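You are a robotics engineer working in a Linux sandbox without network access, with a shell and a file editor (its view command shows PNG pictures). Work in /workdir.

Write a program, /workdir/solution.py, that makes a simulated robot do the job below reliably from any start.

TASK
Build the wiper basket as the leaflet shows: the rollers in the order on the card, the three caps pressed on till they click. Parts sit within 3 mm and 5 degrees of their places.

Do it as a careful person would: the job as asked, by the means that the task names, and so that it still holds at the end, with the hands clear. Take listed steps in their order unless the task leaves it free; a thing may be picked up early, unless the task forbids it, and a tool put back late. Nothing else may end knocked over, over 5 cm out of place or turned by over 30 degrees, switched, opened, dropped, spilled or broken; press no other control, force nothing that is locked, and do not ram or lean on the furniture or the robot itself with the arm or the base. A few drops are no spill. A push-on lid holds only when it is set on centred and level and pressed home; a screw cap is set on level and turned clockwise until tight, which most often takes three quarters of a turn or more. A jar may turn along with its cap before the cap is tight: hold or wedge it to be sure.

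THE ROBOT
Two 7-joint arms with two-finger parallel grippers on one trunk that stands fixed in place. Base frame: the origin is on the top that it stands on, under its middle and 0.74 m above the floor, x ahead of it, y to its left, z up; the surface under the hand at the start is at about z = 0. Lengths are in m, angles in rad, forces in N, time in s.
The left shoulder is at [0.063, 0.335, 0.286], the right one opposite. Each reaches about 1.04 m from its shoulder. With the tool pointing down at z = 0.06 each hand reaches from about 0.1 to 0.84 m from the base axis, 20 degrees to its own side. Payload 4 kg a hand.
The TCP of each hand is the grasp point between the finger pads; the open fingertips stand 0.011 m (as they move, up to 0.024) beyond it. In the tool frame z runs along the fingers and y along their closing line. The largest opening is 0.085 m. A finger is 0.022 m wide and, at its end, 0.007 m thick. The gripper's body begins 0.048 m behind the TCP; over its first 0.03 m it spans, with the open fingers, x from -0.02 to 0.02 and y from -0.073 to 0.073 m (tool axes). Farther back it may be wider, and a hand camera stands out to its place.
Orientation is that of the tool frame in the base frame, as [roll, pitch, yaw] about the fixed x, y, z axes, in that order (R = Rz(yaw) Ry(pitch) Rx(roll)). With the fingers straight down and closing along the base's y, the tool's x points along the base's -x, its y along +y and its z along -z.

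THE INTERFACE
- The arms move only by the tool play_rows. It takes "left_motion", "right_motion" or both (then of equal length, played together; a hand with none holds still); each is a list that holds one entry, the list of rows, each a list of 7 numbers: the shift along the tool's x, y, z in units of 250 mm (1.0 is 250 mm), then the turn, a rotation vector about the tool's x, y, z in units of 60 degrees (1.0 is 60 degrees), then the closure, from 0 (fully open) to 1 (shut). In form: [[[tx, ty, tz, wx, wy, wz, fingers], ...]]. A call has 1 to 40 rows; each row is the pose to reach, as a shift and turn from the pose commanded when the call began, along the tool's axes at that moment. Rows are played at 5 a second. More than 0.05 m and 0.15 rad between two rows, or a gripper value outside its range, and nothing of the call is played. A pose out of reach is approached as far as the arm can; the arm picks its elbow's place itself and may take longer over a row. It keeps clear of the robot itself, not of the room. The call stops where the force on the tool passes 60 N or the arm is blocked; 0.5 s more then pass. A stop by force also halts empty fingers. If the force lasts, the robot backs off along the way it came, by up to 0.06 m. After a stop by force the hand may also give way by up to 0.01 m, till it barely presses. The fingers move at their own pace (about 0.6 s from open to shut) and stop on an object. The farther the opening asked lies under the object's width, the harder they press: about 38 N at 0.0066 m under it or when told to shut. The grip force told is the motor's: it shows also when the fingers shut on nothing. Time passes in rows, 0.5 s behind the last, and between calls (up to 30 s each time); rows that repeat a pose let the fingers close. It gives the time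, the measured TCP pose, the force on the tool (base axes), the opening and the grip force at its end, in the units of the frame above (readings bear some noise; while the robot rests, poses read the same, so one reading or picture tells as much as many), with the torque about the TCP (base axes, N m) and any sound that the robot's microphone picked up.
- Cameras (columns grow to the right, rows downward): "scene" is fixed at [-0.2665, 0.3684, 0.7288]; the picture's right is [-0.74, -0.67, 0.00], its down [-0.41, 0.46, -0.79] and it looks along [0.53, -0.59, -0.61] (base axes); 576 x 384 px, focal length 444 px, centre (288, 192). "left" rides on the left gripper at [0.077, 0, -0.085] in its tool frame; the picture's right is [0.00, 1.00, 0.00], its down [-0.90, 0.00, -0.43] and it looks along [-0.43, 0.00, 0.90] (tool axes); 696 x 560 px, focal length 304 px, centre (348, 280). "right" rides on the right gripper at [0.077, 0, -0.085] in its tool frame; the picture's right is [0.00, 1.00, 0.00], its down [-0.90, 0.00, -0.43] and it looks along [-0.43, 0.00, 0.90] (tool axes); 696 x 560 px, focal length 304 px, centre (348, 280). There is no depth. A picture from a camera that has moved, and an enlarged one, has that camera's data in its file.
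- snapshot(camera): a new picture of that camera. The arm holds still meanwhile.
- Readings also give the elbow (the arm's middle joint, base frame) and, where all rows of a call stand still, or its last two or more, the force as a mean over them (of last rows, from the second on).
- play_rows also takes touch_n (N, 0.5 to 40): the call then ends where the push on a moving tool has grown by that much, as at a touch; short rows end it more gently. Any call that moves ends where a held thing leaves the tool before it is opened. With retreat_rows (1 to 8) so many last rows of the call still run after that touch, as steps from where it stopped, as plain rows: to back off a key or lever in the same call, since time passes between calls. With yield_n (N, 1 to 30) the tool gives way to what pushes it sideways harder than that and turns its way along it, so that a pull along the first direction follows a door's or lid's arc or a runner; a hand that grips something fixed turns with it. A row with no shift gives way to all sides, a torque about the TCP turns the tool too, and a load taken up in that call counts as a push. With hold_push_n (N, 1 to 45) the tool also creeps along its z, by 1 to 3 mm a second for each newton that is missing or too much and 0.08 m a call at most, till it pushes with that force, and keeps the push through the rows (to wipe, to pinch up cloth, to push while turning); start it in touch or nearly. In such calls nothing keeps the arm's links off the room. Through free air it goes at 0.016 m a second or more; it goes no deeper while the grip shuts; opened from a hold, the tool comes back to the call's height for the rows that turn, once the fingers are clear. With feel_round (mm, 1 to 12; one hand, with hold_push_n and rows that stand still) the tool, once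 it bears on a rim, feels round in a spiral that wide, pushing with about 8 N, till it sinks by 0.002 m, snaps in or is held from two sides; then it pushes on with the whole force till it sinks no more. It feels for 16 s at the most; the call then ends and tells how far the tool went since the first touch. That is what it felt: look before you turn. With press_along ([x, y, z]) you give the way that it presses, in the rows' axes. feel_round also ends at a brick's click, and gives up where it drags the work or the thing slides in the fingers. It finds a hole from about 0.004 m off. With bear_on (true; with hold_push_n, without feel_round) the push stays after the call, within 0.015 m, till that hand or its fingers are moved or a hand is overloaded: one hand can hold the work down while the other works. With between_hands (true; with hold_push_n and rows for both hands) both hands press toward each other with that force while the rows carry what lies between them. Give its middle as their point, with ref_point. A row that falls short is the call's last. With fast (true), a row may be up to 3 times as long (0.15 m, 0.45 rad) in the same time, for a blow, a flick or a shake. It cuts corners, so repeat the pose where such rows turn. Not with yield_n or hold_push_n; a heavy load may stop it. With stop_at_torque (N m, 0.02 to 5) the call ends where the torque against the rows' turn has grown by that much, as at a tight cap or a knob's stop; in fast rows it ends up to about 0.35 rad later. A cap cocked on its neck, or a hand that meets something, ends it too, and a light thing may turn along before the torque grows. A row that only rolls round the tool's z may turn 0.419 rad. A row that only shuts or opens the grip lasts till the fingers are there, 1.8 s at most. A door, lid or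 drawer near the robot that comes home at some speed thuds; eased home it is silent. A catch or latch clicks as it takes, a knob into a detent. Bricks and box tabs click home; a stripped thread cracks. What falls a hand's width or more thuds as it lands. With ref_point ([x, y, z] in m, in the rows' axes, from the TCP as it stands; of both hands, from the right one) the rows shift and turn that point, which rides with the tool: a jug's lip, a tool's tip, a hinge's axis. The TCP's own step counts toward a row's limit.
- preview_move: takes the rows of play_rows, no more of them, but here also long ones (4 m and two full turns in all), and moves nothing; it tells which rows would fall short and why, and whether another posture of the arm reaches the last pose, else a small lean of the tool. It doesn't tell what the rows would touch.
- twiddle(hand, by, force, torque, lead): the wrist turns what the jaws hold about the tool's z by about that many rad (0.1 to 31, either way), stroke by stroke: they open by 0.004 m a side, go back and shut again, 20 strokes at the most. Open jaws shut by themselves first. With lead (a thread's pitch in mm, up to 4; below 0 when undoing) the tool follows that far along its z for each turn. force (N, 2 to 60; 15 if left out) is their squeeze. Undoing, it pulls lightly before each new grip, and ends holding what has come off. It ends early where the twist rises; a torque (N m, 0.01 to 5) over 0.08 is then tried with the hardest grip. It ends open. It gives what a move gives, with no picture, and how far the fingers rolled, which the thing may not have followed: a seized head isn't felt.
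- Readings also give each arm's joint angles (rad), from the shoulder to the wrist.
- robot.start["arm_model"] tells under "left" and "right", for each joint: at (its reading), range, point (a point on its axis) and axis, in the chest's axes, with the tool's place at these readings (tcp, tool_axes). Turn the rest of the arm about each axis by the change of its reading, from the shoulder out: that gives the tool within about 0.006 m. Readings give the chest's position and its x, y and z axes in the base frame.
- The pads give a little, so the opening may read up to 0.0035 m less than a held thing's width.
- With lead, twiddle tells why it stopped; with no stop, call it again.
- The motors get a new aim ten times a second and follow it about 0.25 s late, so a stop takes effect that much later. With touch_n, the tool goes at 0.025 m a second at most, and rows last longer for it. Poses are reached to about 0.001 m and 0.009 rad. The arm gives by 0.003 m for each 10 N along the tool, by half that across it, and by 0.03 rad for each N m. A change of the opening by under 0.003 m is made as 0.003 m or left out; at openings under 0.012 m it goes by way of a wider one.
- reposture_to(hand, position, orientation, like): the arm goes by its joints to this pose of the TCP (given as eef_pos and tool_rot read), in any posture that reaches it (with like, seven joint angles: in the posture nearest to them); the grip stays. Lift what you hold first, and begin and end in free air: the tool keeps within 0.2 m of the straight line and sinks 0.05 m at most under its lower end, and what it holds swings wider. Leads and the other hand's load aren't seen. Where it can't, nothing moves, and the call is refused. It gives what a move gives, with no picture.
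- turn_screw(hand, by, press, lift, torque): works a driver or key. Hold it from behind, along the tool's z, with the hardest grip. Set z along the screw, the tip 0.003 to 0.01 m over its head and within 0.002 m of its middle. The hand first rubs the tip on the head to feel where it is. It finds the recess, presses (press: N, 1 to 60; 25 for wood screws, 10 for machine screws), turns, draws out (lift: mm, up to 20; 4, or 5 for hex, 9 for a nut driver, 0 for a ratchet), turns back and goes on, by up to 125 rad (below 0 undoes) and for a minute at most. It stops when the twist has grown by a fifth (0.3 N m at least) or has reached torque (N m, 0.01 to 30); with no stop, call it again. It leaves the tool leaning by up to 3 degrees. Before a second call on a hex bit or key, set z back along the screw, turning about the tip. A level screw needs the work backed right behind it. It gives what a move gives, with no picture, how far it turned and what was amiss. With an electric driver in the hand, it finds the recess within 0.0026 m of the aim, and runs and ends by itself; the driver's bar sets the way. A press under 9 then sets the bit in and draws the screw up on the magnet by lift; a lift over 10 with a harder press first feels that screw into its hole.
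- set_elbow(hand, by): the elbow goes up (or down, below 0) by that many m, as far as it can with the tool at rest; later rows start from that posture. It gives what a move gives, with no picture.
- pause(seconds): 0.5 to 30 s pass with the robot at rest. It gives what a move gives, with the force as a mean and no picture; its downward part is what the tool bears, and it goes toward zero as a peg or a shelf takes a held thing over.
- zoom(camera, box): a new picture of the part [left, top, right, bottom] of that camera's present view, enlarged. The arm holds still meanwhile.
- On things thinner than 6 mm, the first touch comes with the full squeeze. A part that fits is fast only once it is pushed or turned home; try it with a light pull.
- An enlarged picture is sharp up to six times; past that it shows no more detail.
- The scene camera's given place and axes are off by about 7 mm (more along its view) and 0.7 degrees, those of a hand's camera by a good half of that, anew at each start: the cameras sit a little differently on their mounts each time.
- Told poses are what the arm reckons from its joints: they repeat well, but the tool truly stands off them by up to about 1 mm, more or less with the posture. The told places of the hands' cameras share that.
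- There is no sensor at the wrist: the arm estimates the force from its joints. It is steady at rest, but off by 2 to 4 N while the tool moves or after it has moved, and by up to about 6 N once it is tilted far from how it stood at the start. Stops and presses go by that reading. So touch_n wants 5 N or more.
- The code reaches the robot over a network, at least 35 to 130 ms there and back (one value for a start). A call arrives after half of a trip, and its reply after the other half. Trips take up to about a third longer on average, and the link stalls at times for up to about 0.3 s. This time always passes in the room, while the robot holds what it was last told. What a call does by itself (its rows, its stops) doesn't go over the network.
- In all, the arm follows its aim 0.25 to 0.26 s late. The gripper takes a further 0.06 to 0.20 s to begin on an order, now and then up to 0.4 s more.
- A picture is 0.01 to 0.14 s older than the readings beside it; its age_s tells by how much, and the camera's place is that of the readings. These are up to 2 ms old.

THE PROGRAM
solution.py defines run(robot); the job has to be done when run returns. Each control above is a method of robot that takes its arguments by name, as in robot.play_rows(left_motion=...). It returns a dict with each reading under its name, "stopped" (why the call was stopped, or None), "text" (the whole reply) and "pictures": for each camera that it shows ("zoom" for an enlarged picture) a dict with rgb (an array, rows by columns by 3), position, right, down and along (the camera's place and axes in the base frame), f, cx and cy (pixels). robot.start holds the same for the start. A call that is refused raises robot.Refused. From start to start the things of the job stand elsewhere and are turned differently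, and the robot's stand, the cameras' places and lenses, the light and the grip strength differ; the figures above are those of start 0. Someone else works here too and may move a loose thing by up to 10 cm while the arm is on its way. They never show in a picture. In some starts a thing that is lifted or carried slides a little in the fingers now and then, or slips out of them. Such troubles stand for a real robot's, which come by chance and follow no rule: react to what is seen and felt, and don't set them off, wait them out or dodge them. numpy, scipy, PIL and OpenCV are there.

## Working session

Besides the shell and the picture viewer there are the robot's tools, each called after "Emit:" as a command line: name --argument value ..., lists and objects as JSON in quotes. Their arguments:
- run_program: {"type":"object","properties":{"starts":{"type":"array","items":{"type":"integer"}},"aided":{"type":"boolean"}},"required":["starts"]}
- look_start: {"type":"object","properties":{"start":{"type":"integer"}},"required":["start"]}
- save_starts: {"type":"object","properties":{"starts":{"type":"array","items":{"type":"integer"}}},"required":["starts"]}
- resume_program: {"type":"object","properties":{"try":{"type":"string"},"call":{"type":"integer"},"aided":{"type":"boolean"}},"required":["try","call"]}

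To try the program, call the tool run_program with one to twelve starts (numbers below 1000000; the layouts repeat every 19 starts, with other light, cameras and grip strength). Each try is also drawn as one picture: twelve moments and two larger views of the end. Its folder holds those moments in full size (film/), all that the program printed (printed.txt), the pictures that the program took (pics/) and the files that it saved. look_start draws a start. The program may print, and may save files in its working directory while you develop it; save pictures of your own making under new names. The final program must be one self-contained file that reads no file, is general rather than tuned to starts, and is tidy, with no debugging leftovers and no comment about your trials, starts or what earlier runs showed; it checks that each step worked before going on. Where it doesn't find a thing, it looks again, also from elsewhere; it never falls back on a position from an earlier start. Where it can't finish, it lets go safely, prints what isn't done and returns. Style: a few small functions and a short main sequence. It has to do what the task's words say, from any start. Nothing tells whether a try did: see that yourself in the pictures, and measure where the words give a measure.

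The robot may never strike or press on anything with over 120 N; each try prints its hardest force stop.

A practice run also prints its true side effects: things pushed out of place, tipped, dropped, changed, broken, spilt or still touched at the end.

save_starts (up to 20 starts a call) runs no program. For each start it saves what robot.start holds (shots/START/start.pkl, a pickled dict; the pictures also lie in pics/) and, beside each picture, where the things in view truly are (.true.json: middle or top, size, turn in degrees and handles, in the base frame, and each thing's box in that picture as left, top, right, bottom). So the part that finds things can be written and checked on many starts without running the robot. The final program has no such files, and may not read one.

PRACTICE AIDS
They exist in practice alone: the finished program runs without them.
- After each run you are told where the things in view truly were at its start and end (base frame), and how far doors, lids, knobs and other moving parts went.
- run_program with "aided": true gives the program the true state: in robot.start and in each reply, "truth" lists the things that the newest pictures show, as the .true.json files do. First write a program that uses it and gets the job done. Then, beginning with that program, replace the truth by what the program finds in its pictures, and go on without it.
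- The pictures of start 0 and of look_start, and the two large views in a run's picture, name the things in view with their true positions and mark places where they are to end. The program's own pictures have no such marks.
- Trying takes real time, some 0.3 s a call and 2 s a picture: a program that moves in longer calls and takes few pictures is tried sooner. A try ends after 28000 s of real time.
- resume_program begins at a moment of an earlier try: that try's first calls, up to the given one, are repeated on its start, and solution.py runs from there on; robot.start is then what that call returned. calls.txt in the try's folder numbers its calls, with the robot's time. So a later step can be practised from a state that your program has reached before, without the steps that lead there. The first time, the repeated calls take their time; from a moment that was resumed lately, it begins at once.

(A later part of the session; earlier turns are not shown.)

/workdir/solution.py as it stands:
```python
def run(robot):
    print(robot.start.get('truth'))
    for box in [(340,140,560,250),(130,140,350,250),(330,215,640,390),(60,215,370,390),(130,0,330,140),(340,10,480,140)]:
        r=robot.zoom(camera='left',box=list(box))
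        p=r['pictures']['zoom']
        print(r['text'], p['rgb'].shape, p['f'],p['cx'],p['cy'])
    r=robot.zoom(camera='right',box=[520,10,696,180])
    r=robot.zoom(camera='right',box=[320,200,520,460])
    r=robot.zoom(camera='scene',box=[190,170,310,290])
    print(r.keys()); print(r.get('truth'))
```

Emit:
run_program --starts '[0]' --aided true

```text
start 0: the program ran to its end; ended at 1 s after 9 calls; force stops 0; side effects: none; picture: runs/002_start0/film.png
truly, at the start (base frame, m): short black roller middle [0.177, -0.286, 0.014], turned -90.0 degrees; long white roller middle [0.236, 0.189, 0.024], turned -121.0 degrees; long white roller middle [0.203, 0.143, 0.024], turned -121.0 degrees; short black roller middle [0.173, -0.342, 0.014], turned -90.0 degrees; long white roller middle [0.177, 0.091, 0.024], turned -121.0 degrees; short black roller middle [0.177, -0.401, 0.014], turned -90.0 degrees; long white roller middle [0.281, 0.16, 0.024], turned -121.0 degrees; short black roller middle [0.231, -0.287, 0.014], turned -90.0 degrees; short black roller middle [0.235, -0.346, 0.014], turned -90.0 degrees; long white roller middle [0.254, 0.108, 0.024], turned -121.0 degrees; long white roller middle [0.223, 0.062, 0.024], turned -121.0 degrees; short black roller middle [0.232, -0.401, 0.014], turned -90.0 degrees; middle ring middle [0.41, 0.065, 0.015], turned -90.0 degrees; drive spider middle [0.406, -0.201, 0.014], turned 1.0 degrees; blue retaining cap middle [0.186, -0.21, 0.009], turned -67.0 degrees; blue retaining cap middle [0.401, -0.501, 0.009], turned 0.0 degrees
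truly, at the end (base frame, m): short black roller middle [0.177, -0.286, 0.014], turned -90.0 degrees; long white roller middle [0.236, 0.189, 0.024], turned -121.0 degrees; long white roller middle [0.203, 0.143, 0.024], turned -121.0 degrees; short black roller middle [0.173, -0.342, 0.014], turned -90.0 degrees; long white roller middle [0.177, 0.091, 0.024], turned -121.0 degrees; short black roller middle [0.177, -0.401, 0.014], turned -90.0 degrees; long white roller middle [0.281, 0.16, 0.024], turned -121.0 degrees; short black roller middle [0.231, -0.287, 0.014], turned -90.0 degrees; short black roller middle [0.235, -0.346, 0.014], turned -90.0 degrees; long white roller middle [0.254, 0.108, 0.024], turned -121.0 degrees; long white roller middle [0.223, 0.062, 0.024], turned -121.0 degrees; short black roller middle [0.232, -0.401, 0.014], turned -90.0 degrees; middle ring middle [0.41, 0.065, 0.015], turned -90.0 degrees; drive spider middle [0.406, -0.201, 0.014], turned 1.0 degrees; blue retaining cap middle [0.186, -0.21, 0.009], turned -67.0 degrees; blue retaining cap middle [0.401, -0.501, 0.009], turned 0.0 degrees
 80.9 1163.1
dict_keys(['stopped', 'text', '3.20 times; it has an f, cx and cy of its own', 'truth', 'pictures'])
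[{'name': 'short black roller', 'centre': [0.177, -0.286, 0.014], 'size': [0.024, 0.023, 0.02], 'yaw': -90.0, 'tilt': 0, 'foot_top_z': [0.004, 0.024]}, {'name': 'long white roller', 'centre': [0.236, 0.189, 0.024], 'size': [0.024, 0.023, 0.04], 'yaw': -121.0, 'tilt': 0, 'foot_top_z': [0.004, 0.044]}, {'name': 'long white roller', 'centre': [0.203, 0.143, 0.024], 'size': [0.024, 0.023, 0.04], 'yaw': -121.0, 'tilt': 0, 'foot_top_z': [0.004, 0.044]}, {'name': 'short black roller', 'centre': [0.173, -0.342, 0.014], 'size': [0.024, 0.023, 0.02], 'yaw': -90.0, 'tilt': 0, 'foot_top_z': [0.004, 0.024]}, {'name': 'long white roller', 'centre': [0.177, 0.091, 0.024], 'size': [0.024, 0.023, 0.04], 'yaw': -121.0, 'tilt': 0, 'foot_top_z': [0.004, 0.044]}, {'name': 'short black roller', 'centre': [0.177, -0.401, 0.014], 'size': [0.024, 0.023, 0.02], 'yaw': -90.0, 'tilt': 0, 'foot_top_z': [0.004, 0.024]}, {'name': 'long white roller', 'centre': [0.281, 0.16, 0.024], 'size': [0.024, 0.023, 0.04], 'yaw': -121.0, 'tilt': 0, 'foot_top_z': [0.004, 0.044]}, {'name': 'short black roller', 'centre': [0.231, -0.287, 0.014], 'size': [0.024, 0.023, 0.02], 'yaw': -90.0, 'tilt': 0, 'foot_top_z': [0.004, 0.024]}, {'name': 'short black roller', 'centre': [0.235, -0.346, 0.014], 'size': [0.024, 0.023, 0.02], 'yaw': -90.0, 'tilt': 0, 'foot_top_z': [0.004, 0.024]}, {'name': 'long white roller', 'centre': [0.254, 0.108, 0.024], 'size': [0.024, 0.023, 0.04], 'yaw': -121.0, 'tilt': 0, 'foot_top_z': [0.004, 0.044]}, {'name': 'long white roller', 'centre': [0.223, 0.062, 0.024], 'size': [0.024, 0.023, 0.04], 'yaw': -121.0, 'tilt': 0, 'foot_top_z': [0.004, 0.044]}, {'name': 'short black roller', 'centre': [0.232, -0.401, 0.014], 'size': [0.024, 0.023, 0.02], 'yaw': -90.0, 'tilt': 0, 'foot_top_z': [0.004, 0.024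]}, {'name': 'middle ring', 'centre': [0.41, 0.065, 0.015], 'size': [0.11, 0.11, 0.006], 'yaw': -90.0, 'tilt': 0, 'foot_top_z': [0.012, 0.018]}, {'name': 'drive spider', 'centre': [0.406, -0.201, 0.014], 'size': [0.098, 0.088, 0.028], 'yaw': 1.0, 'tilt': 0, 'foot_top_z': [0.0, 0.028]}, {'name': 'blue retaining cap', 'centre': [0.186, -0.21, 0.009], 'size': [0.018, 0.018, 0.017], 'yaw': -67.0, 'tilt': 0, 'foot_top_z': [0.0, 0.017]}, {'name': 'blue retaining cap', 'centre': [0.401, -0.501, 0.009], 'size': [0.018, 0.018, 0.017], 'yaw': 0.0, 'tilt': 0, 'foot_top_z': [0.0, 0.017]}]
```

```bash
cd /workdir; ls -R runs/002_start0; cat runs/002_start0/calls.txt; cut -c1-400 runs/002_start0/printed.txt; python3 -c "
from PIL import Image
import glob
for f in sorted(glob.glob('runs/002_start0/pics/*.png')): print(f, Image.open(f).size)"
```

```text
runs/002_start0:
calls.txt
film
film.png
pics
printed.txt
solution.py

runs/002_start0/film:
00_0s.png
01_0s.png
02_0s.png
03_0s.png
04_0s.png
05_0s.png
06_1s.png
07_1s.png
08_1s.png
09_1s.png
10_1s.png
11_1s.png

runs/002_start0/pics:
000_left.json
000_left.png
000_right.json
000_right.png
000_scene.json
000_scene.png
001_zoom.json
001_zoom.png
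002_zoom.json
002_zoom.png
003_zoom.json
003_zoom.png
004_zoom.json
004_zoom.png
005_zoom.json
005_zoom.png
006_zoom.json
006_zoom.png
007_zoom.json
007_zoom.png
008_zoom.json
008_zoom.png
009_zoom.json
009_zoom.png
1 0.1 s zoom
2 0.2 s zoom
3 0.3 s zoom
4 0.3 s zoom
5 0.4 s zoom
6 0.5 s zoom
7 0.6 s zoom
8 0.7 s zoom
9 0.8 s zoom
[{'name': 'short black roller', 'centre': [0.177, -0.286, 0.014], 'size': [0.024, 0.023, 0.02], 'yaw': -90.0, 'tilt': 0, 'foot_top_z': [0.004, 0.024]}, {'name': 'long white roller', 'centre': [0.236, 0.189, 0.024], 'size': [0.024, 0.023, 0.04], 'yaw': -121.0, 'tilt': 0, 'foot_top_z': [0.004, 0.044]}, {'name': 'long white roller', 'centre': [0.203, 0.143, 0.024], 'size': [0.024, 0.023, 0.04], 'yaw'
3.16 times; it has an f, cx and cy of its own (560, 696, 3) 960.8 25.3 548.9
3.16 times; it has an f, cx and cy of its own (560, 696, 3) 960.8 689.7 548.9
2.25 times; it has an f, cx and cy of its own (560, 696, 3) 681.9 40.4 229.5
2.25 times; it has an f, cx and cy of its own (560, 696, 3) 681.9 646.6 229.5
3.48 times; it has an f, cx and cy of its own (560, 696, 3) 1056.9 758.6 974.4
4.31 times; it has an f, cx and cy of its own (560, 696, 3) 1308.2 80.9 1163.1
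dict_keys(['stopped', 'text', '3.20 times; it has an f, cx and cy of its own', 'truth', 'pictures'])
[{'name': 'short black roller', 'centre': [0.177, -0.286, 0.014], 'size': [0.024, 0.023, 0.02], 'yaw': -90.0, 'tilt': 0, 'foot_top_z': [0.004, 0.024]}, {'name': 'long white roller', 'centre': [0.236, 0.189, 0.024], 'size': [0.024, 0.023, 0.04], 'yaw': -121.0, 'tilt': 0, 'foot_top_z': [0.004, 0.044]}, {'name': 'long white roller', 'centre': [0.203, 0.143, 0.024], 'size': [0.024, 0.023, 0.04], 'yaw'
runs/002_start0/pics/000_left.png (696, 560)
runs/002_start0/pics/000_right.png (696, 560)
runs/002_start0/pics/000_scene.png (576, 384)
runs/002_start0/pics/001_zoom.png (696, 560)
runs/002_start0/pics/002_zoom.png (696, 560)
runs/002_start0/pics/003_zoom.png (696, 560)
runs/002_start0/pics/004_zoom.png (696, 560)
runs/002_start0/pics/005_zoom.png (696, 560)
runs/002_start0/pics/006_zoom.png (696, 560)
runs/002_start0/pics/007_zoom.png (696, 560)
runs/002_start0/pics/008_zoom.png (696, 560)
runs/002_start0/pics/009_zoom.png (576, 384)
```

```bash
cd /workdir; python3 -c "
from PIL import Image
R='runs/002_start0/pics/'
im=Image.new('RGB',(696*2,560*2))
for k,i in enumerate([3,4,1,2]):
    im.paste(Image.open(R+f'00{i}_zoom.png').rotate(180),(k%2*696,k//2*560))
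im.save('v/leaf.png')
im=Image.new('RGB',(696*2,560*2))
for k,i in enumerate([5,6,7,9]):
    im.paste(Image.open(R+f'00{i}_zoom.png'),(k%2*696,k//2*560))
im.save('v/parts.png')
"
```

```text
(no output)
```

View /workdir/v/leaf.png

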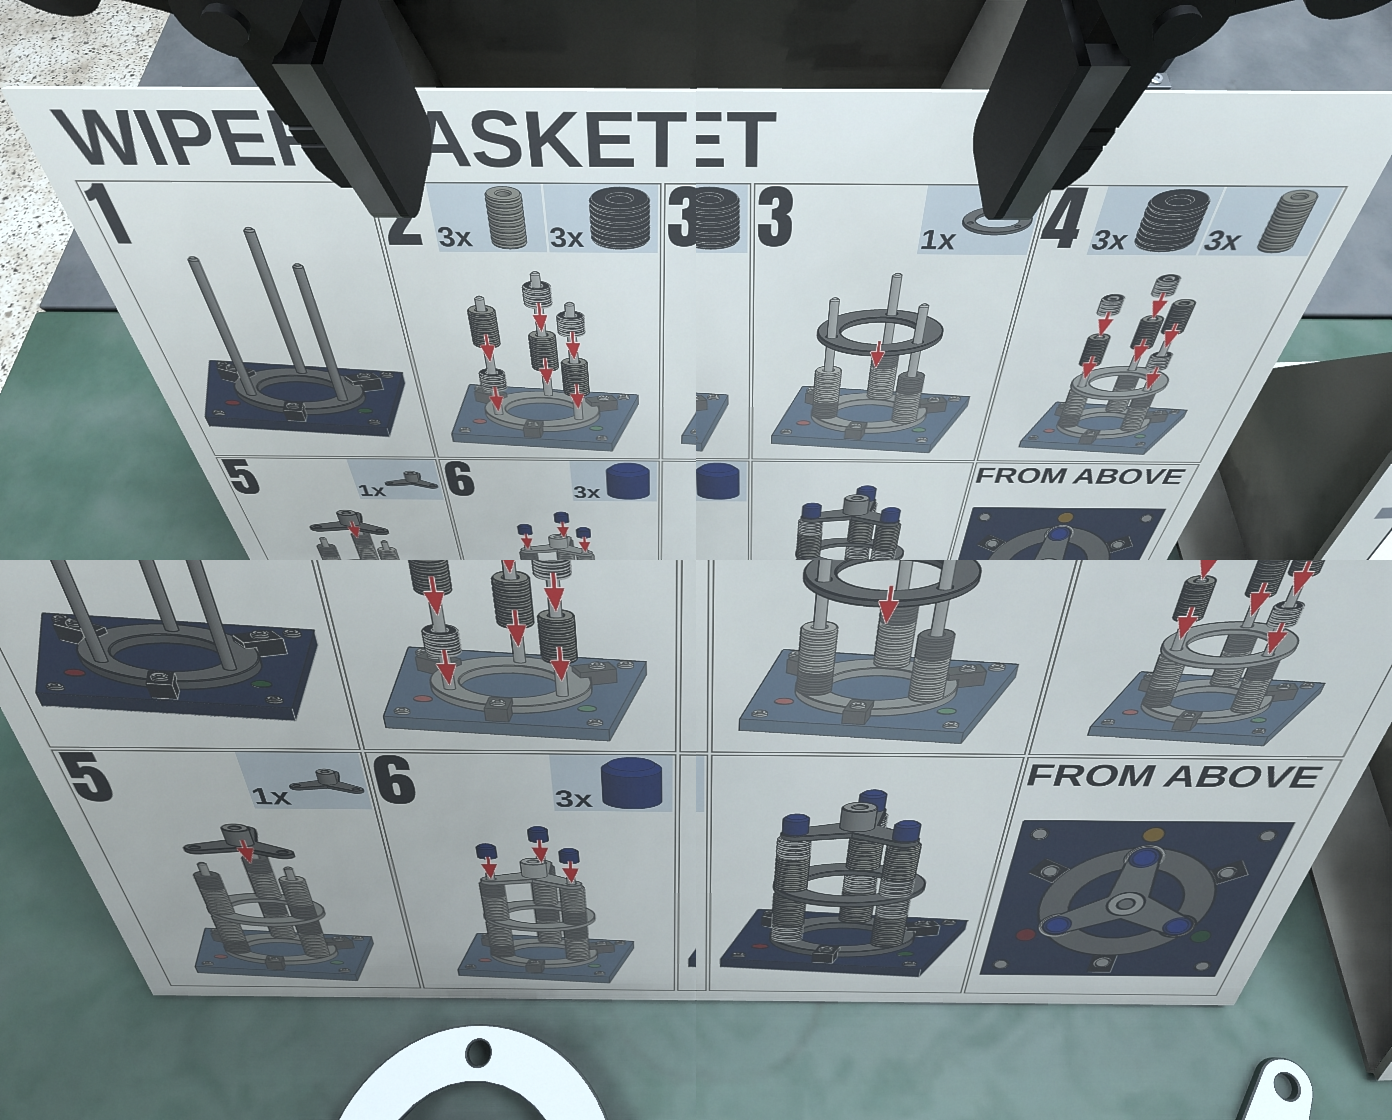

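View /workdir/v/parts.png

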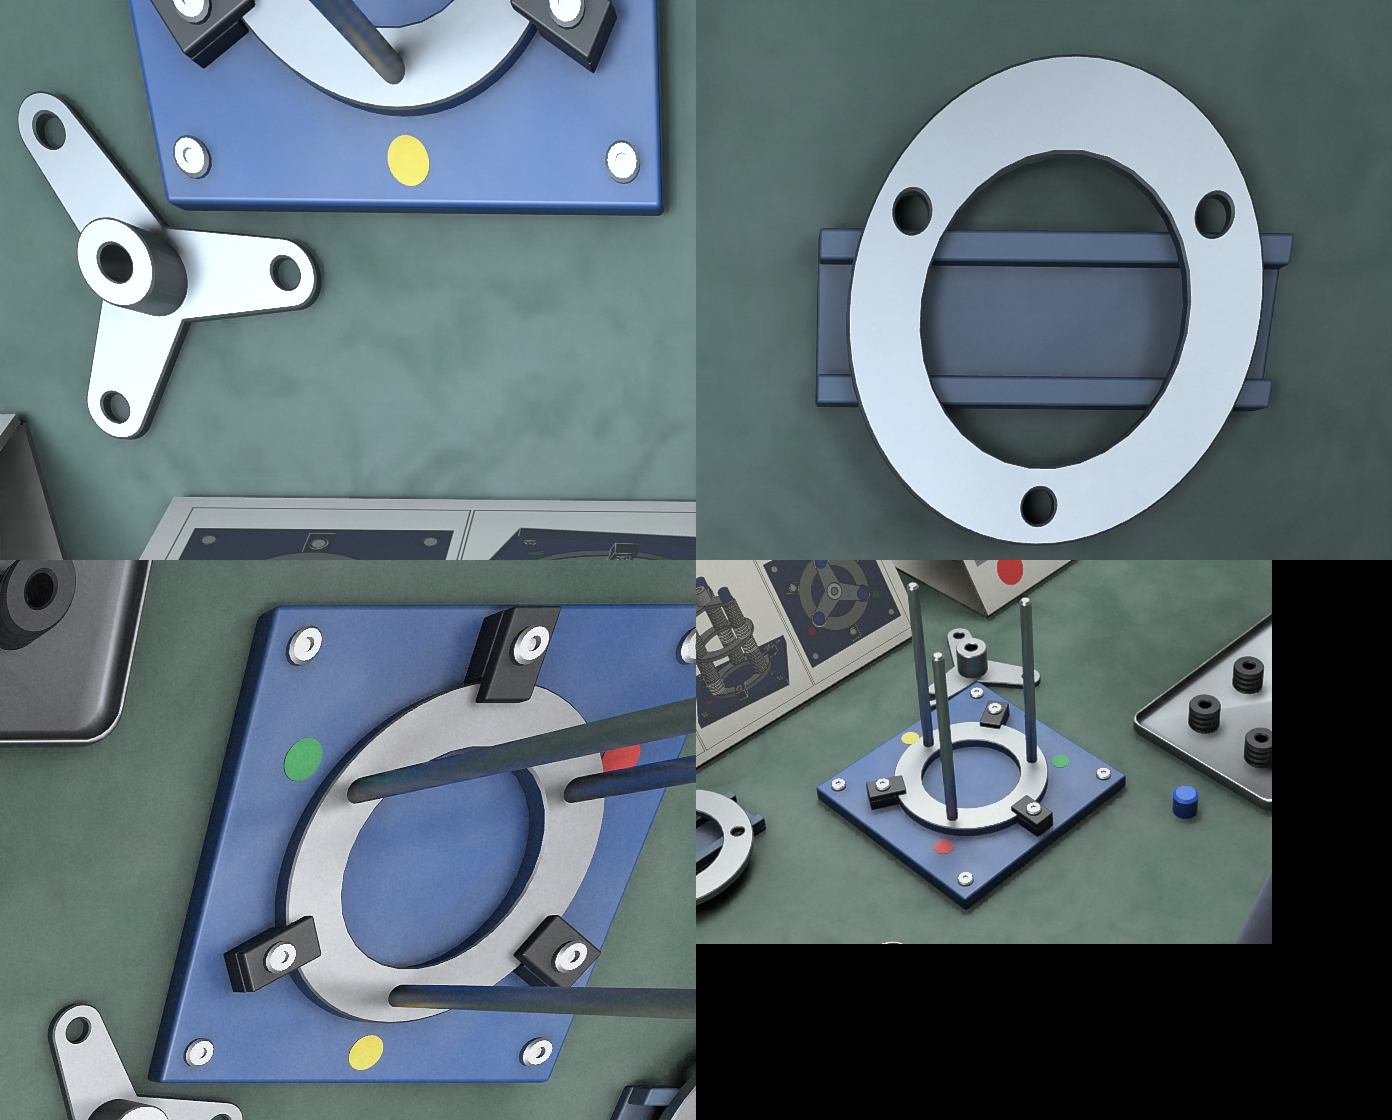

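View /workdir/runs/002_start0/film.png

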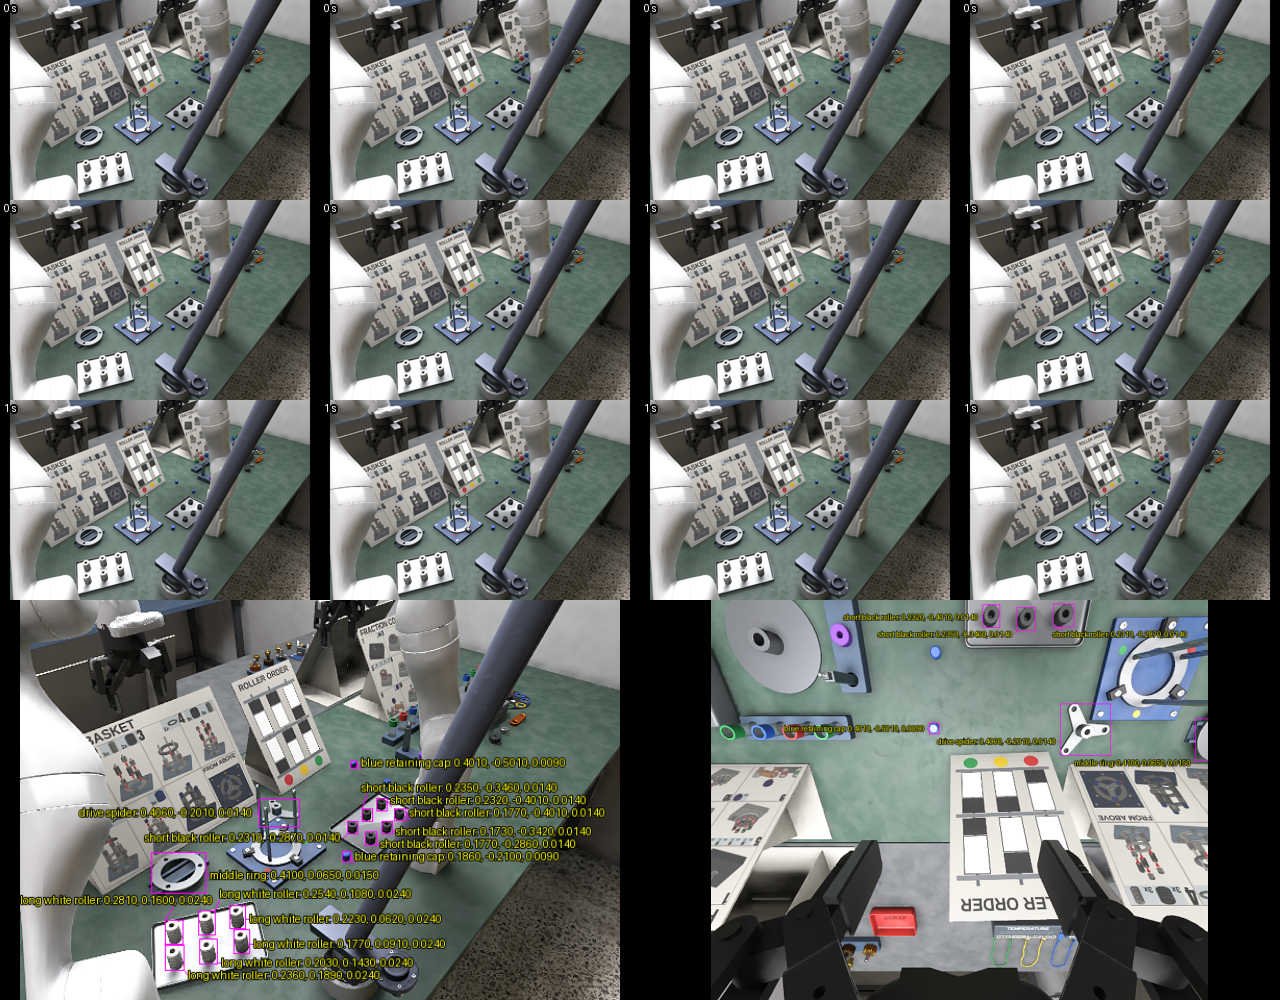

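```bash
mkdir -p /workdir/dev && cd /workdir/dev && cat > lib0.py <<'E'
import pickle, time
import numpy as np, cv2
from scipy.spatial.transform import Rotation as Rot
np.set_printoptions(precision=4, suppress=True, linewidth=160)

def tool_rotation(yaw, tilt):
    """fingers lean toward azimuth yaw by tilt; camera is on the upper side"""
    down = np.diag([1., -1., -1.])
    return Rot.from_euler('z', yaw).as_matrix() @ Rot.from_euler('y', -tilt).as_matrix() @ down

class Hand:
    def __init__(s, robot, side):
        s.robot, s.side = robot, side
        s.grip = 0.0
        s.log = []
        s.take(robot.start)
        s.cp, s.cR = s.p.copy(), s.R.copy()
    def take(s, r):
        s.last = r
        s.p = np.array(r[s.side + '_eef_pos'])
        s.R = Rot.from_euler('xyz', r[s.side + '_tool_rot']).as_matrix()
        s.q = np.array(r[s.side + '_joint angles'])
        return r
    def rows(s, p, R, grip=None, step=0.04, hold=0):
        if grip is not None: s.grip = grip
        d = s.cR.T @ (np.array(p) - s.cp); w = Rot.from_matrix(s.cR.T @ R).as_rotvec()
        n = int(max(1, np.ceil(np.linalg.norm(d) / step), np.ceil(np.linalg.norm(w) / 0.13)))
        rows = [[*(d * k / n / .25), *(w * k / n / (np.pi / 3)), s.grip] for k in range(1, n + 1)]
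        return [[float(v) for v in r] for r in rows + rows[-1:] * hold]
    def go(s, p, R=None, grip=None, step=0.04, hold=0, **kw):
        R = s.cR if R is None else R
        r = s.robot.play_rows(**{s.side + '_motion': [s.rows(p, R, grip, step, hold)]}, **kw)
        s.take(r)
        s.cp, s.cR = np.array(p, float), R
        if r['stopped']:
            print('STOP', r['text']); s.cp, s.cR = s.p.copy(), s.R.copy()
        return r
    def snap(s, tag=''):
        r = s.robot.snapshot(camera=s.side)
        pic = r['pictures'][s.side]
        s.log.append(dict(tag=tag, pic=pic, p=s.p, R=s.R, q=s.q))
        return pic
E
cat > e1.py <<'E'
def run(robot):
    L, Rt = Hand(robot, 'left'), Hand(robot, 'right')
    r = L.go([0.45, 0.0, 0.36], tool_rotation(np.pi, 0))
    print(r['text']); print(r.keys(), r['pictures'].keys() if 'pictures' in r else None)
    c = np.array([0.31, -0.095, 0.0])
    t0=time.time()
    for yaw, tilt, d, z in [(180,0,0.1,0.3),(135,0,0.08,0.25),(90,0,0.08,0.25),(45,0,0.08,0.25),(0,0,0.08,0.25),(-45,0,0.08,0.25),(-90,0,0.08,0.25),(-90,42,0,0.25),(-45,42,0,0.22),(0,42,0,0.22)]:
        y = np.radians(-yaw)
        y = np.radians(yaw)
        R = tool_rotation(y, np.radians(tilt))
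        p = c + [-d*np.cos(y), -d*np.sin(y), z]
        try:
            pr = robot.preview_move(left_motion=[L.rows(p, R)])
            print('PREVIEW', pr['text'], pr.keys())
            r = L.go(p, R)
        except robot.Refused as e:
            print('refused', e); continue
        print(yaw, tilt, r['t'], L.p - p, Rot.from_matrix(L.R.T @ R).as_rotvec(), L.q, r['left_elbow'], r['left_wrist_force'], time.time()-t0)
        L.snap(f'{yaw}_{tilt}')
        if yaw in (90, 0, -90): robot.snapshot(camera='scene')
    print(robot.snapshot(camera='left')['text'])
    pickle.dump(L.log, open('log.pkl', 'wb'))
E
cat lib0.py e1.py > ../solution.py
```

```text
(no output)
```

Emit:
run_program --starts '[0]'

```text
start 0: the program ran to its end; ended at 18 s after 37 calls; force stops 0; side effects: none; picture: runs/003_start0/film.png
truly, at the start (base frame, m): short black roller middle [0.177, -0.286, 0.014], turned -90.0 degrees; long white roller middle [0.236, 0.189, 0.024], turned -121.0 degrees; long white roller middle [0.203, 0.143, 0.024], turned -121.0 degrees; short black roller middle [0.173, -0.342, 0.014], turned -90.0 degrees; long white roller middle [0.177, 0.091, 0.024], turned -121.0 degrees; short black roller middle [0.177, -0.401, 0.014], turned -90.0 degrees; long white roller middle [0.281, 0.16, 0.024], turned -121.0 degrees; short black roller middle [0.231, -0.287, 0.014], turned -90.0 degrees; short black roller middle [0.235, -0.346, 0.014], turned -90.0 degrees; long white roller middle [0.254, 0.108, 0.024], turned -121.0 degrees; long white roller middle [0.223, 0.062, 0.024], turned -121.0 degrees; short black roller middle [0.232, -0.401, 0.014], turned -90.0 degrees; middle ring middle [0.41, 0.065, 0.015], turned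 -90.0 degrees; drive spider middle [0.406, -0.201, 0.014], turned 1.0 degrees; blue retaining cap middle [0.186, -0.21, 0.009], turned -67.0 degrees; blue retaining cap middle [0.401, -0.501, 0.009], turned 0.0 degrees
truly, at the end (base frame, m): short black roller middle [0.177, -0.286, 0.014], turned -90.0 degrees; long white roller middle [0.236, 0.189, 0.024], turned -121.0 degrees; long white roller middle [0.203, 0.143, 0.024], turned -121.0 degrees; short black roller middle [0.173, -0.342, 0.014], turned -90.0 degrees; long white roller middle [0.177, 0.091, 0.024], turned -121.0 degrees; short black roller middle [0.177, -0.401, 0.014], turned -90.0 degrees; long white roller middle [0.281, 0.16, 0.024], turned -121.0 degrees; short black roller middle [0.231, -0.287, 0.014], turned -90.0 degrees; short black roller middle [0.235, -0.346, 0.014], turned -90.0 degrees; long white roller middle [0.254, 0.108, 0.024], turned -121.0 degrees; long white roller middle [0.223, 0.062, 0.024], turned -121.0 degrees; short black roller middle [0.232, -0.401, 0.014], turned -90.0 degrees; middle ring middle [0.41, 0.065, 0.015], turned -90.0 degrees; drive spider middle [0.406, -0.201, 0.014], turned 1.0 degrees; blue retaining cap middle [0.186, -0.21, 0.009], turned -67.0 degrees; blue retaining cap middle [0.401, -0.501, 0.009], turned 0.0 degrees
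ll short', 'pictures'])
45 0 10.0 [ 0.0349 -0.0144  0.    ] [0.0043 0.002  0.5116] [ 0.665  1.29  -1.984  1.176  1.452  2.049  3.06 ] [0.3859, 0.0929, 0.408] [2.1, 0.4, 1.1] 15.539573669433594
PREVIEW left hand would fall short: row 1, 2, 3, 4, 5, 6, 7 (row 1: joint 6, 7 at its end (1 is at the shoulder); short by 0.007 m and 0.105 rad; another posture of the arm reaches the last pose) dict_keys(['stopped', 'text', 'left hand would fall short', 'pictures'])
0 0 10.9 [ 0.0571 -0.0694  0.0002] [0.0057 0.0011 1.286 ] [ 0.661  1.288 -1.986  1.185  1.449  2.049  3.061] [0.386, 0.094, 0.409] [2.0, 1.0, 1.0] 17.756988286972046
PREVIEW left hand would fall short: row 1, 2, 3, 4, 5, 6, 7 (row 1: joint 6, 7 at its end (1 is at the shoulder); short by 0.007 m and 0.105 rad; another posture of the arm reaches the last pose) dict_keys(['stopped', 'text', 'left hand would fall short', 'pictures'])
-45 0 11.9 [ 0.0317 -0.1248 -0.0005] [ 0.0158 -0.0053  2.0594] [ 0.658  1.29  -1.986  1.204  1.447  2.044  3.06 ] [0.3879, 0.0949, 0.408] [2.2, 0.6, 1.7] 20.69523596763611
PREVIEW left hand would fall short: row 1, 2, 3, 4, 5, 6, 7 (row 1: joint 6, 7 at its end (1 is at the shoulder); short by 0.007 m and 0.105 rad; another posture of the arm reaches the last pose) dict_keys(['stopped', 'text', 'left hand would fall short', 'pictures'])
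-90 0 12.8 [-0.027  -0.1469 -0.0009] [ 0.0118 -0.0107  2.8368] [ 0.656  1.29  -1.986  1.211  1.442  2.044  3.061] [0.388, 0.096, 0.4078] [2.0, 0.6, 1.2] 23.01908588409424
PREVIEW left hand would fall short: row 1, 2, 3, 4, 5, 6 (row 1: joint 6, 7 at its end (1 is at the shoulder); short by 0.01 m and 0.087 rad; another posture of the arm reaches the last pose) dict_keys(['stopped', 'text', 'left hand would fall short', 'pictures'])
-90 42 13.9 [-0.0271 -0.0628 -0.0015] [-1.0457  0.1345  2.649 ] [ 0.665  1.285 -1.972  1.208  1.436  2.059  3.058] [0.3849, 0.0931, 0.4109] [1.7, 0.7, 0.8] 26.15346908569336
PREVIEW every row is in reach dict_keys(['stopped', 'text', 'every row is in reach', 'pictures'])
-45 42 16.1 [-0.0326 -0.0818  0.0062] [-1.3409  0.8016  2.3931] [ 0.593  1.335 -1.803  0.869  1.002  1.908  2.735] [0.4048, 0.1129, 0.3901] [0.9, -0.3, 2.2] 30.682698249816895
PREVIEW every row is in reach dict_keys(['stopped', 'text', 'every row is in reach', 'pictures'])
0 42 18.2 [-0.033  -0.0818  0.0054] [-1.8914  0.9968  1.8915] [ 0.347  1.534 -1.878  1.04   0.742  1.623  2.18 ] [0.4601, 0.2001, 0.3071] [-0.3, -0.4, 3.6] 34.58330488204956
taken
```

```bash
cd /workdir; head -c 4500 runs/003_start0/printed.txt; ls runs/003_start0 runs/003_start0/pics
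```

```text
t: 1.4
left_eef_pos: [0.4496, 0.0004, 0.3606]
left_tool_rot: [-3.14, 0.002, -3.141]
left_wrist_force: [2.0, 1.2, 1.9]
left_moment: [-0.27, 0.25, -0.11]
left_opening: 0.0853
left_gripper_force: 0.0
left_joint angles: [0.599, 0.494, -0.192, 1.044, 0.091, 1.609, 2.377]
left_elbow: [0.227, 0.223, 0.6571]
right_eef_pos: [0.4217, -0.4499, 0.3675]
right_tool_rot: [-3.141, 0.0, -3.141]
right_wrist_force: [0.0, -0.1, 0.1]
right_moment: [0.0, 0.01, 0.01]
right_opening: 0.0853
right_gripper_force: 0.1
right_joint angles: [0.644, 0.304, 1.319, 1.517, -0.293, 1.548, -2.47]
right_elbow: [0.171, -0.2589, 0.6861]
left joints allow a turn about the tool's z of: [0.698, -5.934]
chest position: [0.0002, -0.0001, 0.2857]
chest axes: [[1.0, 0.0, 0.0], [0.0, 1.0, 0.0], [0.0, 0.0, 1.0]]
dict_keys(['stopped', 'text', 't', 'left_eef_pos', 'left_tool_rot', 'left_wrist_force', 'left_moment', 'left_opening', 'left_gripper_force', 'left_joint angles', 'left_elbow', 'right_eef_pos', 'right_tool_rot', 'right_wrist_force', 'right_moment', 'right_opening', 'right_gripper_force', 'right_joint angles', 'right_elbow', "left joints allow a turn about the tool's z of", 'chest position', 'chest axes', 'pictures']) dict_keys([])
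PREVIEW every row is in reach dict_keys(['stopped', 'text', 'every row is in reach', 'pictures'])
180 0 3.3 [0.0006 0.0007 0.0005] [ 0.0004 -0.      0.0006] [ 0.773  0.611 -0.215  1.042  0.122  1.499  2.183] [0.236, 0.166, 0.6311] [1.3, 0.7, 1.1] 2.873806953430176
PREVIEW every row is in reach dict_keys(['stopped', 'text', 'every row is in reach', 'pictures'])
135 0 5.4 [-0.0004  0.0003  0.0011] [ 0.0016  0.002  -0.0032] [ 0.827  0.7   -0.372  1.07   0.241  1.408  2.773] [0.2468, 0.1361, 0.6091] [0.0, 0.4, 1.7] 6.800830602645874
PREVIEW every row is in reach dict_keys(['stopped', 'text', 'every row is in reach', 'pictures'])
90 0 8.3 [-0.0003  0.      0.0006] [ 0.0036  0.     -0.0038] [ 0.634  0.953 -1.288  1.091  0.906  1.637  3.06 ] [0.3401, 0.137, 0.534] [1.1, 1.7, -0.3] 11.687545776367188
PREVIEW left hand would fall short: row 3, 4, 5, 6, 7 (row 3: joint 6, 7 at its end (1 is at the shoulder); short by 0.003 m and 0.052 rad; another posture of the arm reaches the last pose) dict_keys(['stopped', 'text', 'left hand would fall short', 'pictures'])
45 0 10.0 [ 0.0349 -0.0144  0.    ] [0.0043 0.002  0.5116] [ 0.665  1.29  -1.984  1.176  1.452  2.049  3.06 ] [0.3859, 0.0929, 0.408] [2.1, 0.4, 1.1] 15.539573669433594
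PREVIEW left hand would fall short: row 1, 2, 3, 4, 5, 6, 7 (row 1: joint 6, 7 at its end (1 is at the shoulder); short by 0.007 m and 0.105 rad; another posture of the arm reaches the last pose) dict_keys(['stopped', 'text', 'left hand would fall short', 'pictures'])
0 0 10.9 [ 0.0571 -0.0694  0.0002] [0.0057 0.0011 1.286 ] [ 0.661  1.288 -1.986  1.185  1.449  2.049  3.061] [0.386, 0.094, 0.409] [2.0, 1.0, 1.0] 17.756988286972046
PREVIEW left hand would fall short: row 1, 2, 3, 4, 5, 6, 7 (row 1: joint 6, 7 at its end (1 is at the shoulder); short by 0.007 m and 0.105 rad; another posture of the arm reaches the last pose) dict_keys(['stopped', 'text', 'left hand would fall short', 'pictures'])
-45 0 11.9 [ 0.0317 -0.1248 -0.0005] [ 0.0158 -0.0053  2.0594] [ 0.658  1.29  -1.986  1.204  1.447  2.044  3.06 ] [0.3879, 0.0949, 0.408] [2.2, 0.6, 1.7] 20.69523596763611
PREVIEW left hand would fall short: row 1, 2, 3, 4, 5, 6, 7 (row 1: joint 6, 7 at its end (1 is at the shoulder); short by 0.007 m and 0.105 rad; another posture of the arm reaches the last pose) dict_keys(['stopped', 'text', 'left hand would fall short', 'pictures'])
-90 0 12.8 [-0.027  -0.1469 -0.0009] [ 0.0118 -0.0107  2.8368] [ 0.656  1.29  -1.986  1.211  1.442  2.044  3.061] [0.388, 0.096, 0.4078] [2.0, 0.6, 1.2] 23.01908588409424
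PREVIEW left hand would fall short: row 1, 2, 3, 4, 5, 6 (row 1: joint 6, 7 at its end (1 is at the shoulder); short by 0.01 m and 0.087 rad; another posture of the arm reaches the last pose) dict_keys(['stopped', 'text', 'left hand would fall short', 'pictures'])
-90 42 13.9 [-0.0271 -0.0628 -0.0015] [-1.0457  0.1345  2.649 ] [ 0.665  1.285 -1.972  1.208  1.436  2.059  3.058] [0.3849, 0.0931, 0.4109] [1.7, 0.7, 0.8] 26.15346908569336
PREVIEW every row is in reach dict_keys(['stopped', 'text', 'every row is in reach', 'pictures'])
-45 42 16.1 [-0.0326 -0.0818  0.0062] [-1.3409  0.8016  2.3931] [ 0.593  1.335 -1.803  0.869  1.002  1.908  2.735] [0.4048, 0.1129, 0.3901] [0.9, -0.3, 2.2] 30.682698249816895
PREVIEW every row is in reruns/003_start0:
calls.txt
film
film.png
log.pkl
pics
printed.txt
solution.py

runs/003_start0/pics:
000_left.json
000_left.png
000_right.json
000_right.png
000_scene.json
000_scene.png
004_left.json
004_left.png
008_left.json
008_left.png
011_left.json
011_left.png
012_scene.json
012_scene.png
015_left.json
015_left.png
018_left.json
018_left.png
019_scene.json
019_scene.png
022_left.json
022_left.png
025_left.json
025_left.png
026_scene.json
026_scene.png
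029_left.json
029_left.png
030_scene.json
030_scene.png
033_left.json
033_left.png
036_left.json
036_left.png
037_scene.json
037_scene.png
038_left.json
038_left.png
```

View /workdir/runs/003_start0/film.png

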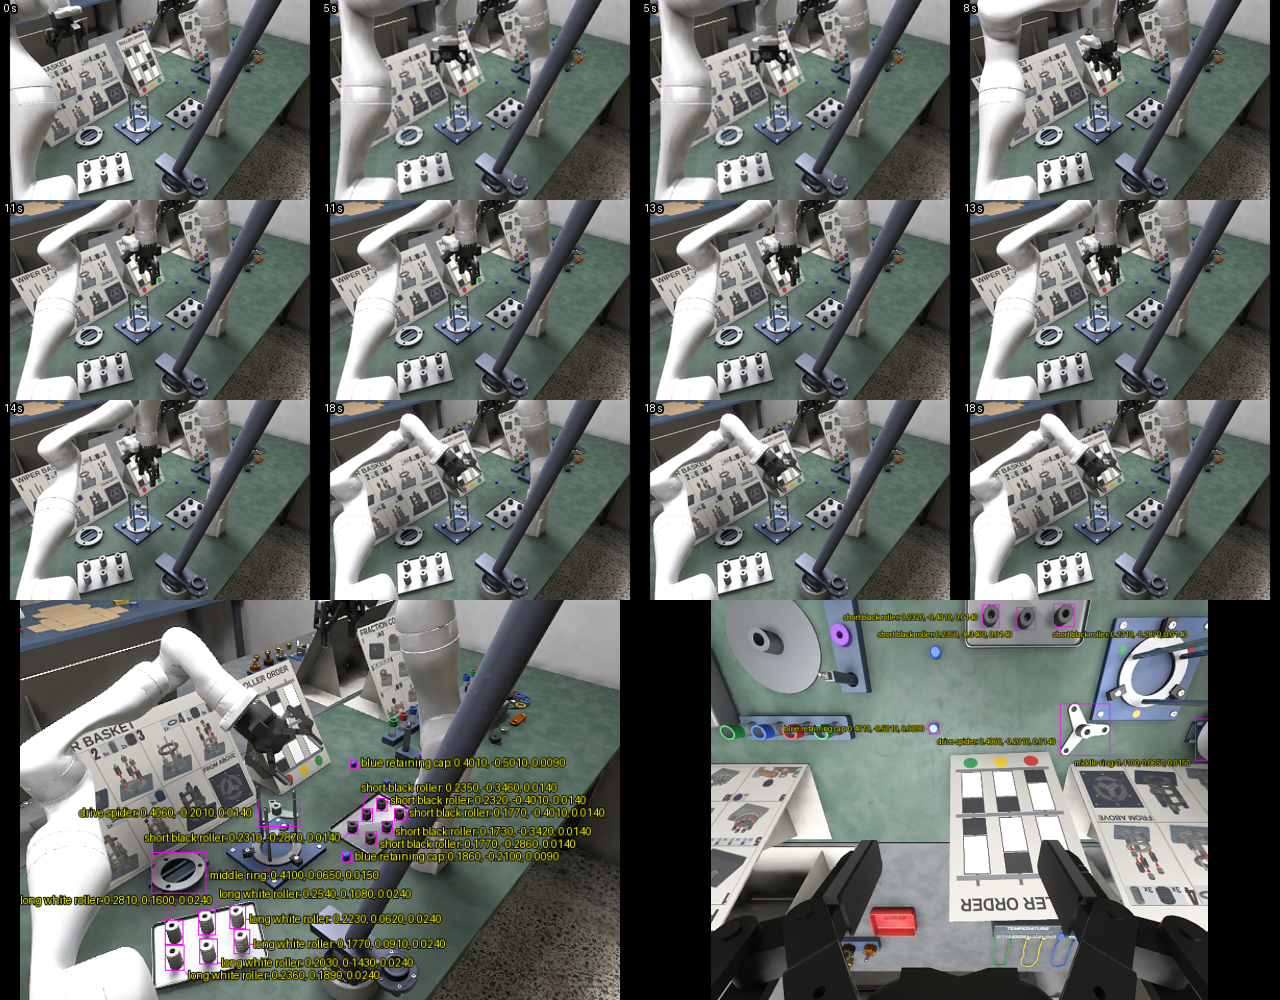

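```bash
cd /workdir; python3 -c "
from PIL import Image
R='runs/003_start0/pics/'
im=Image.new('RGB',(696*2,560*2))
for k,i in enumerate(['004_left','011_left','036_left','037_scene']):
    im.paste(Image.open(R+i+'.png'),(k%2*696,k//2*560))
im.save('v/a.png')
"
```

```text
(no output)
```

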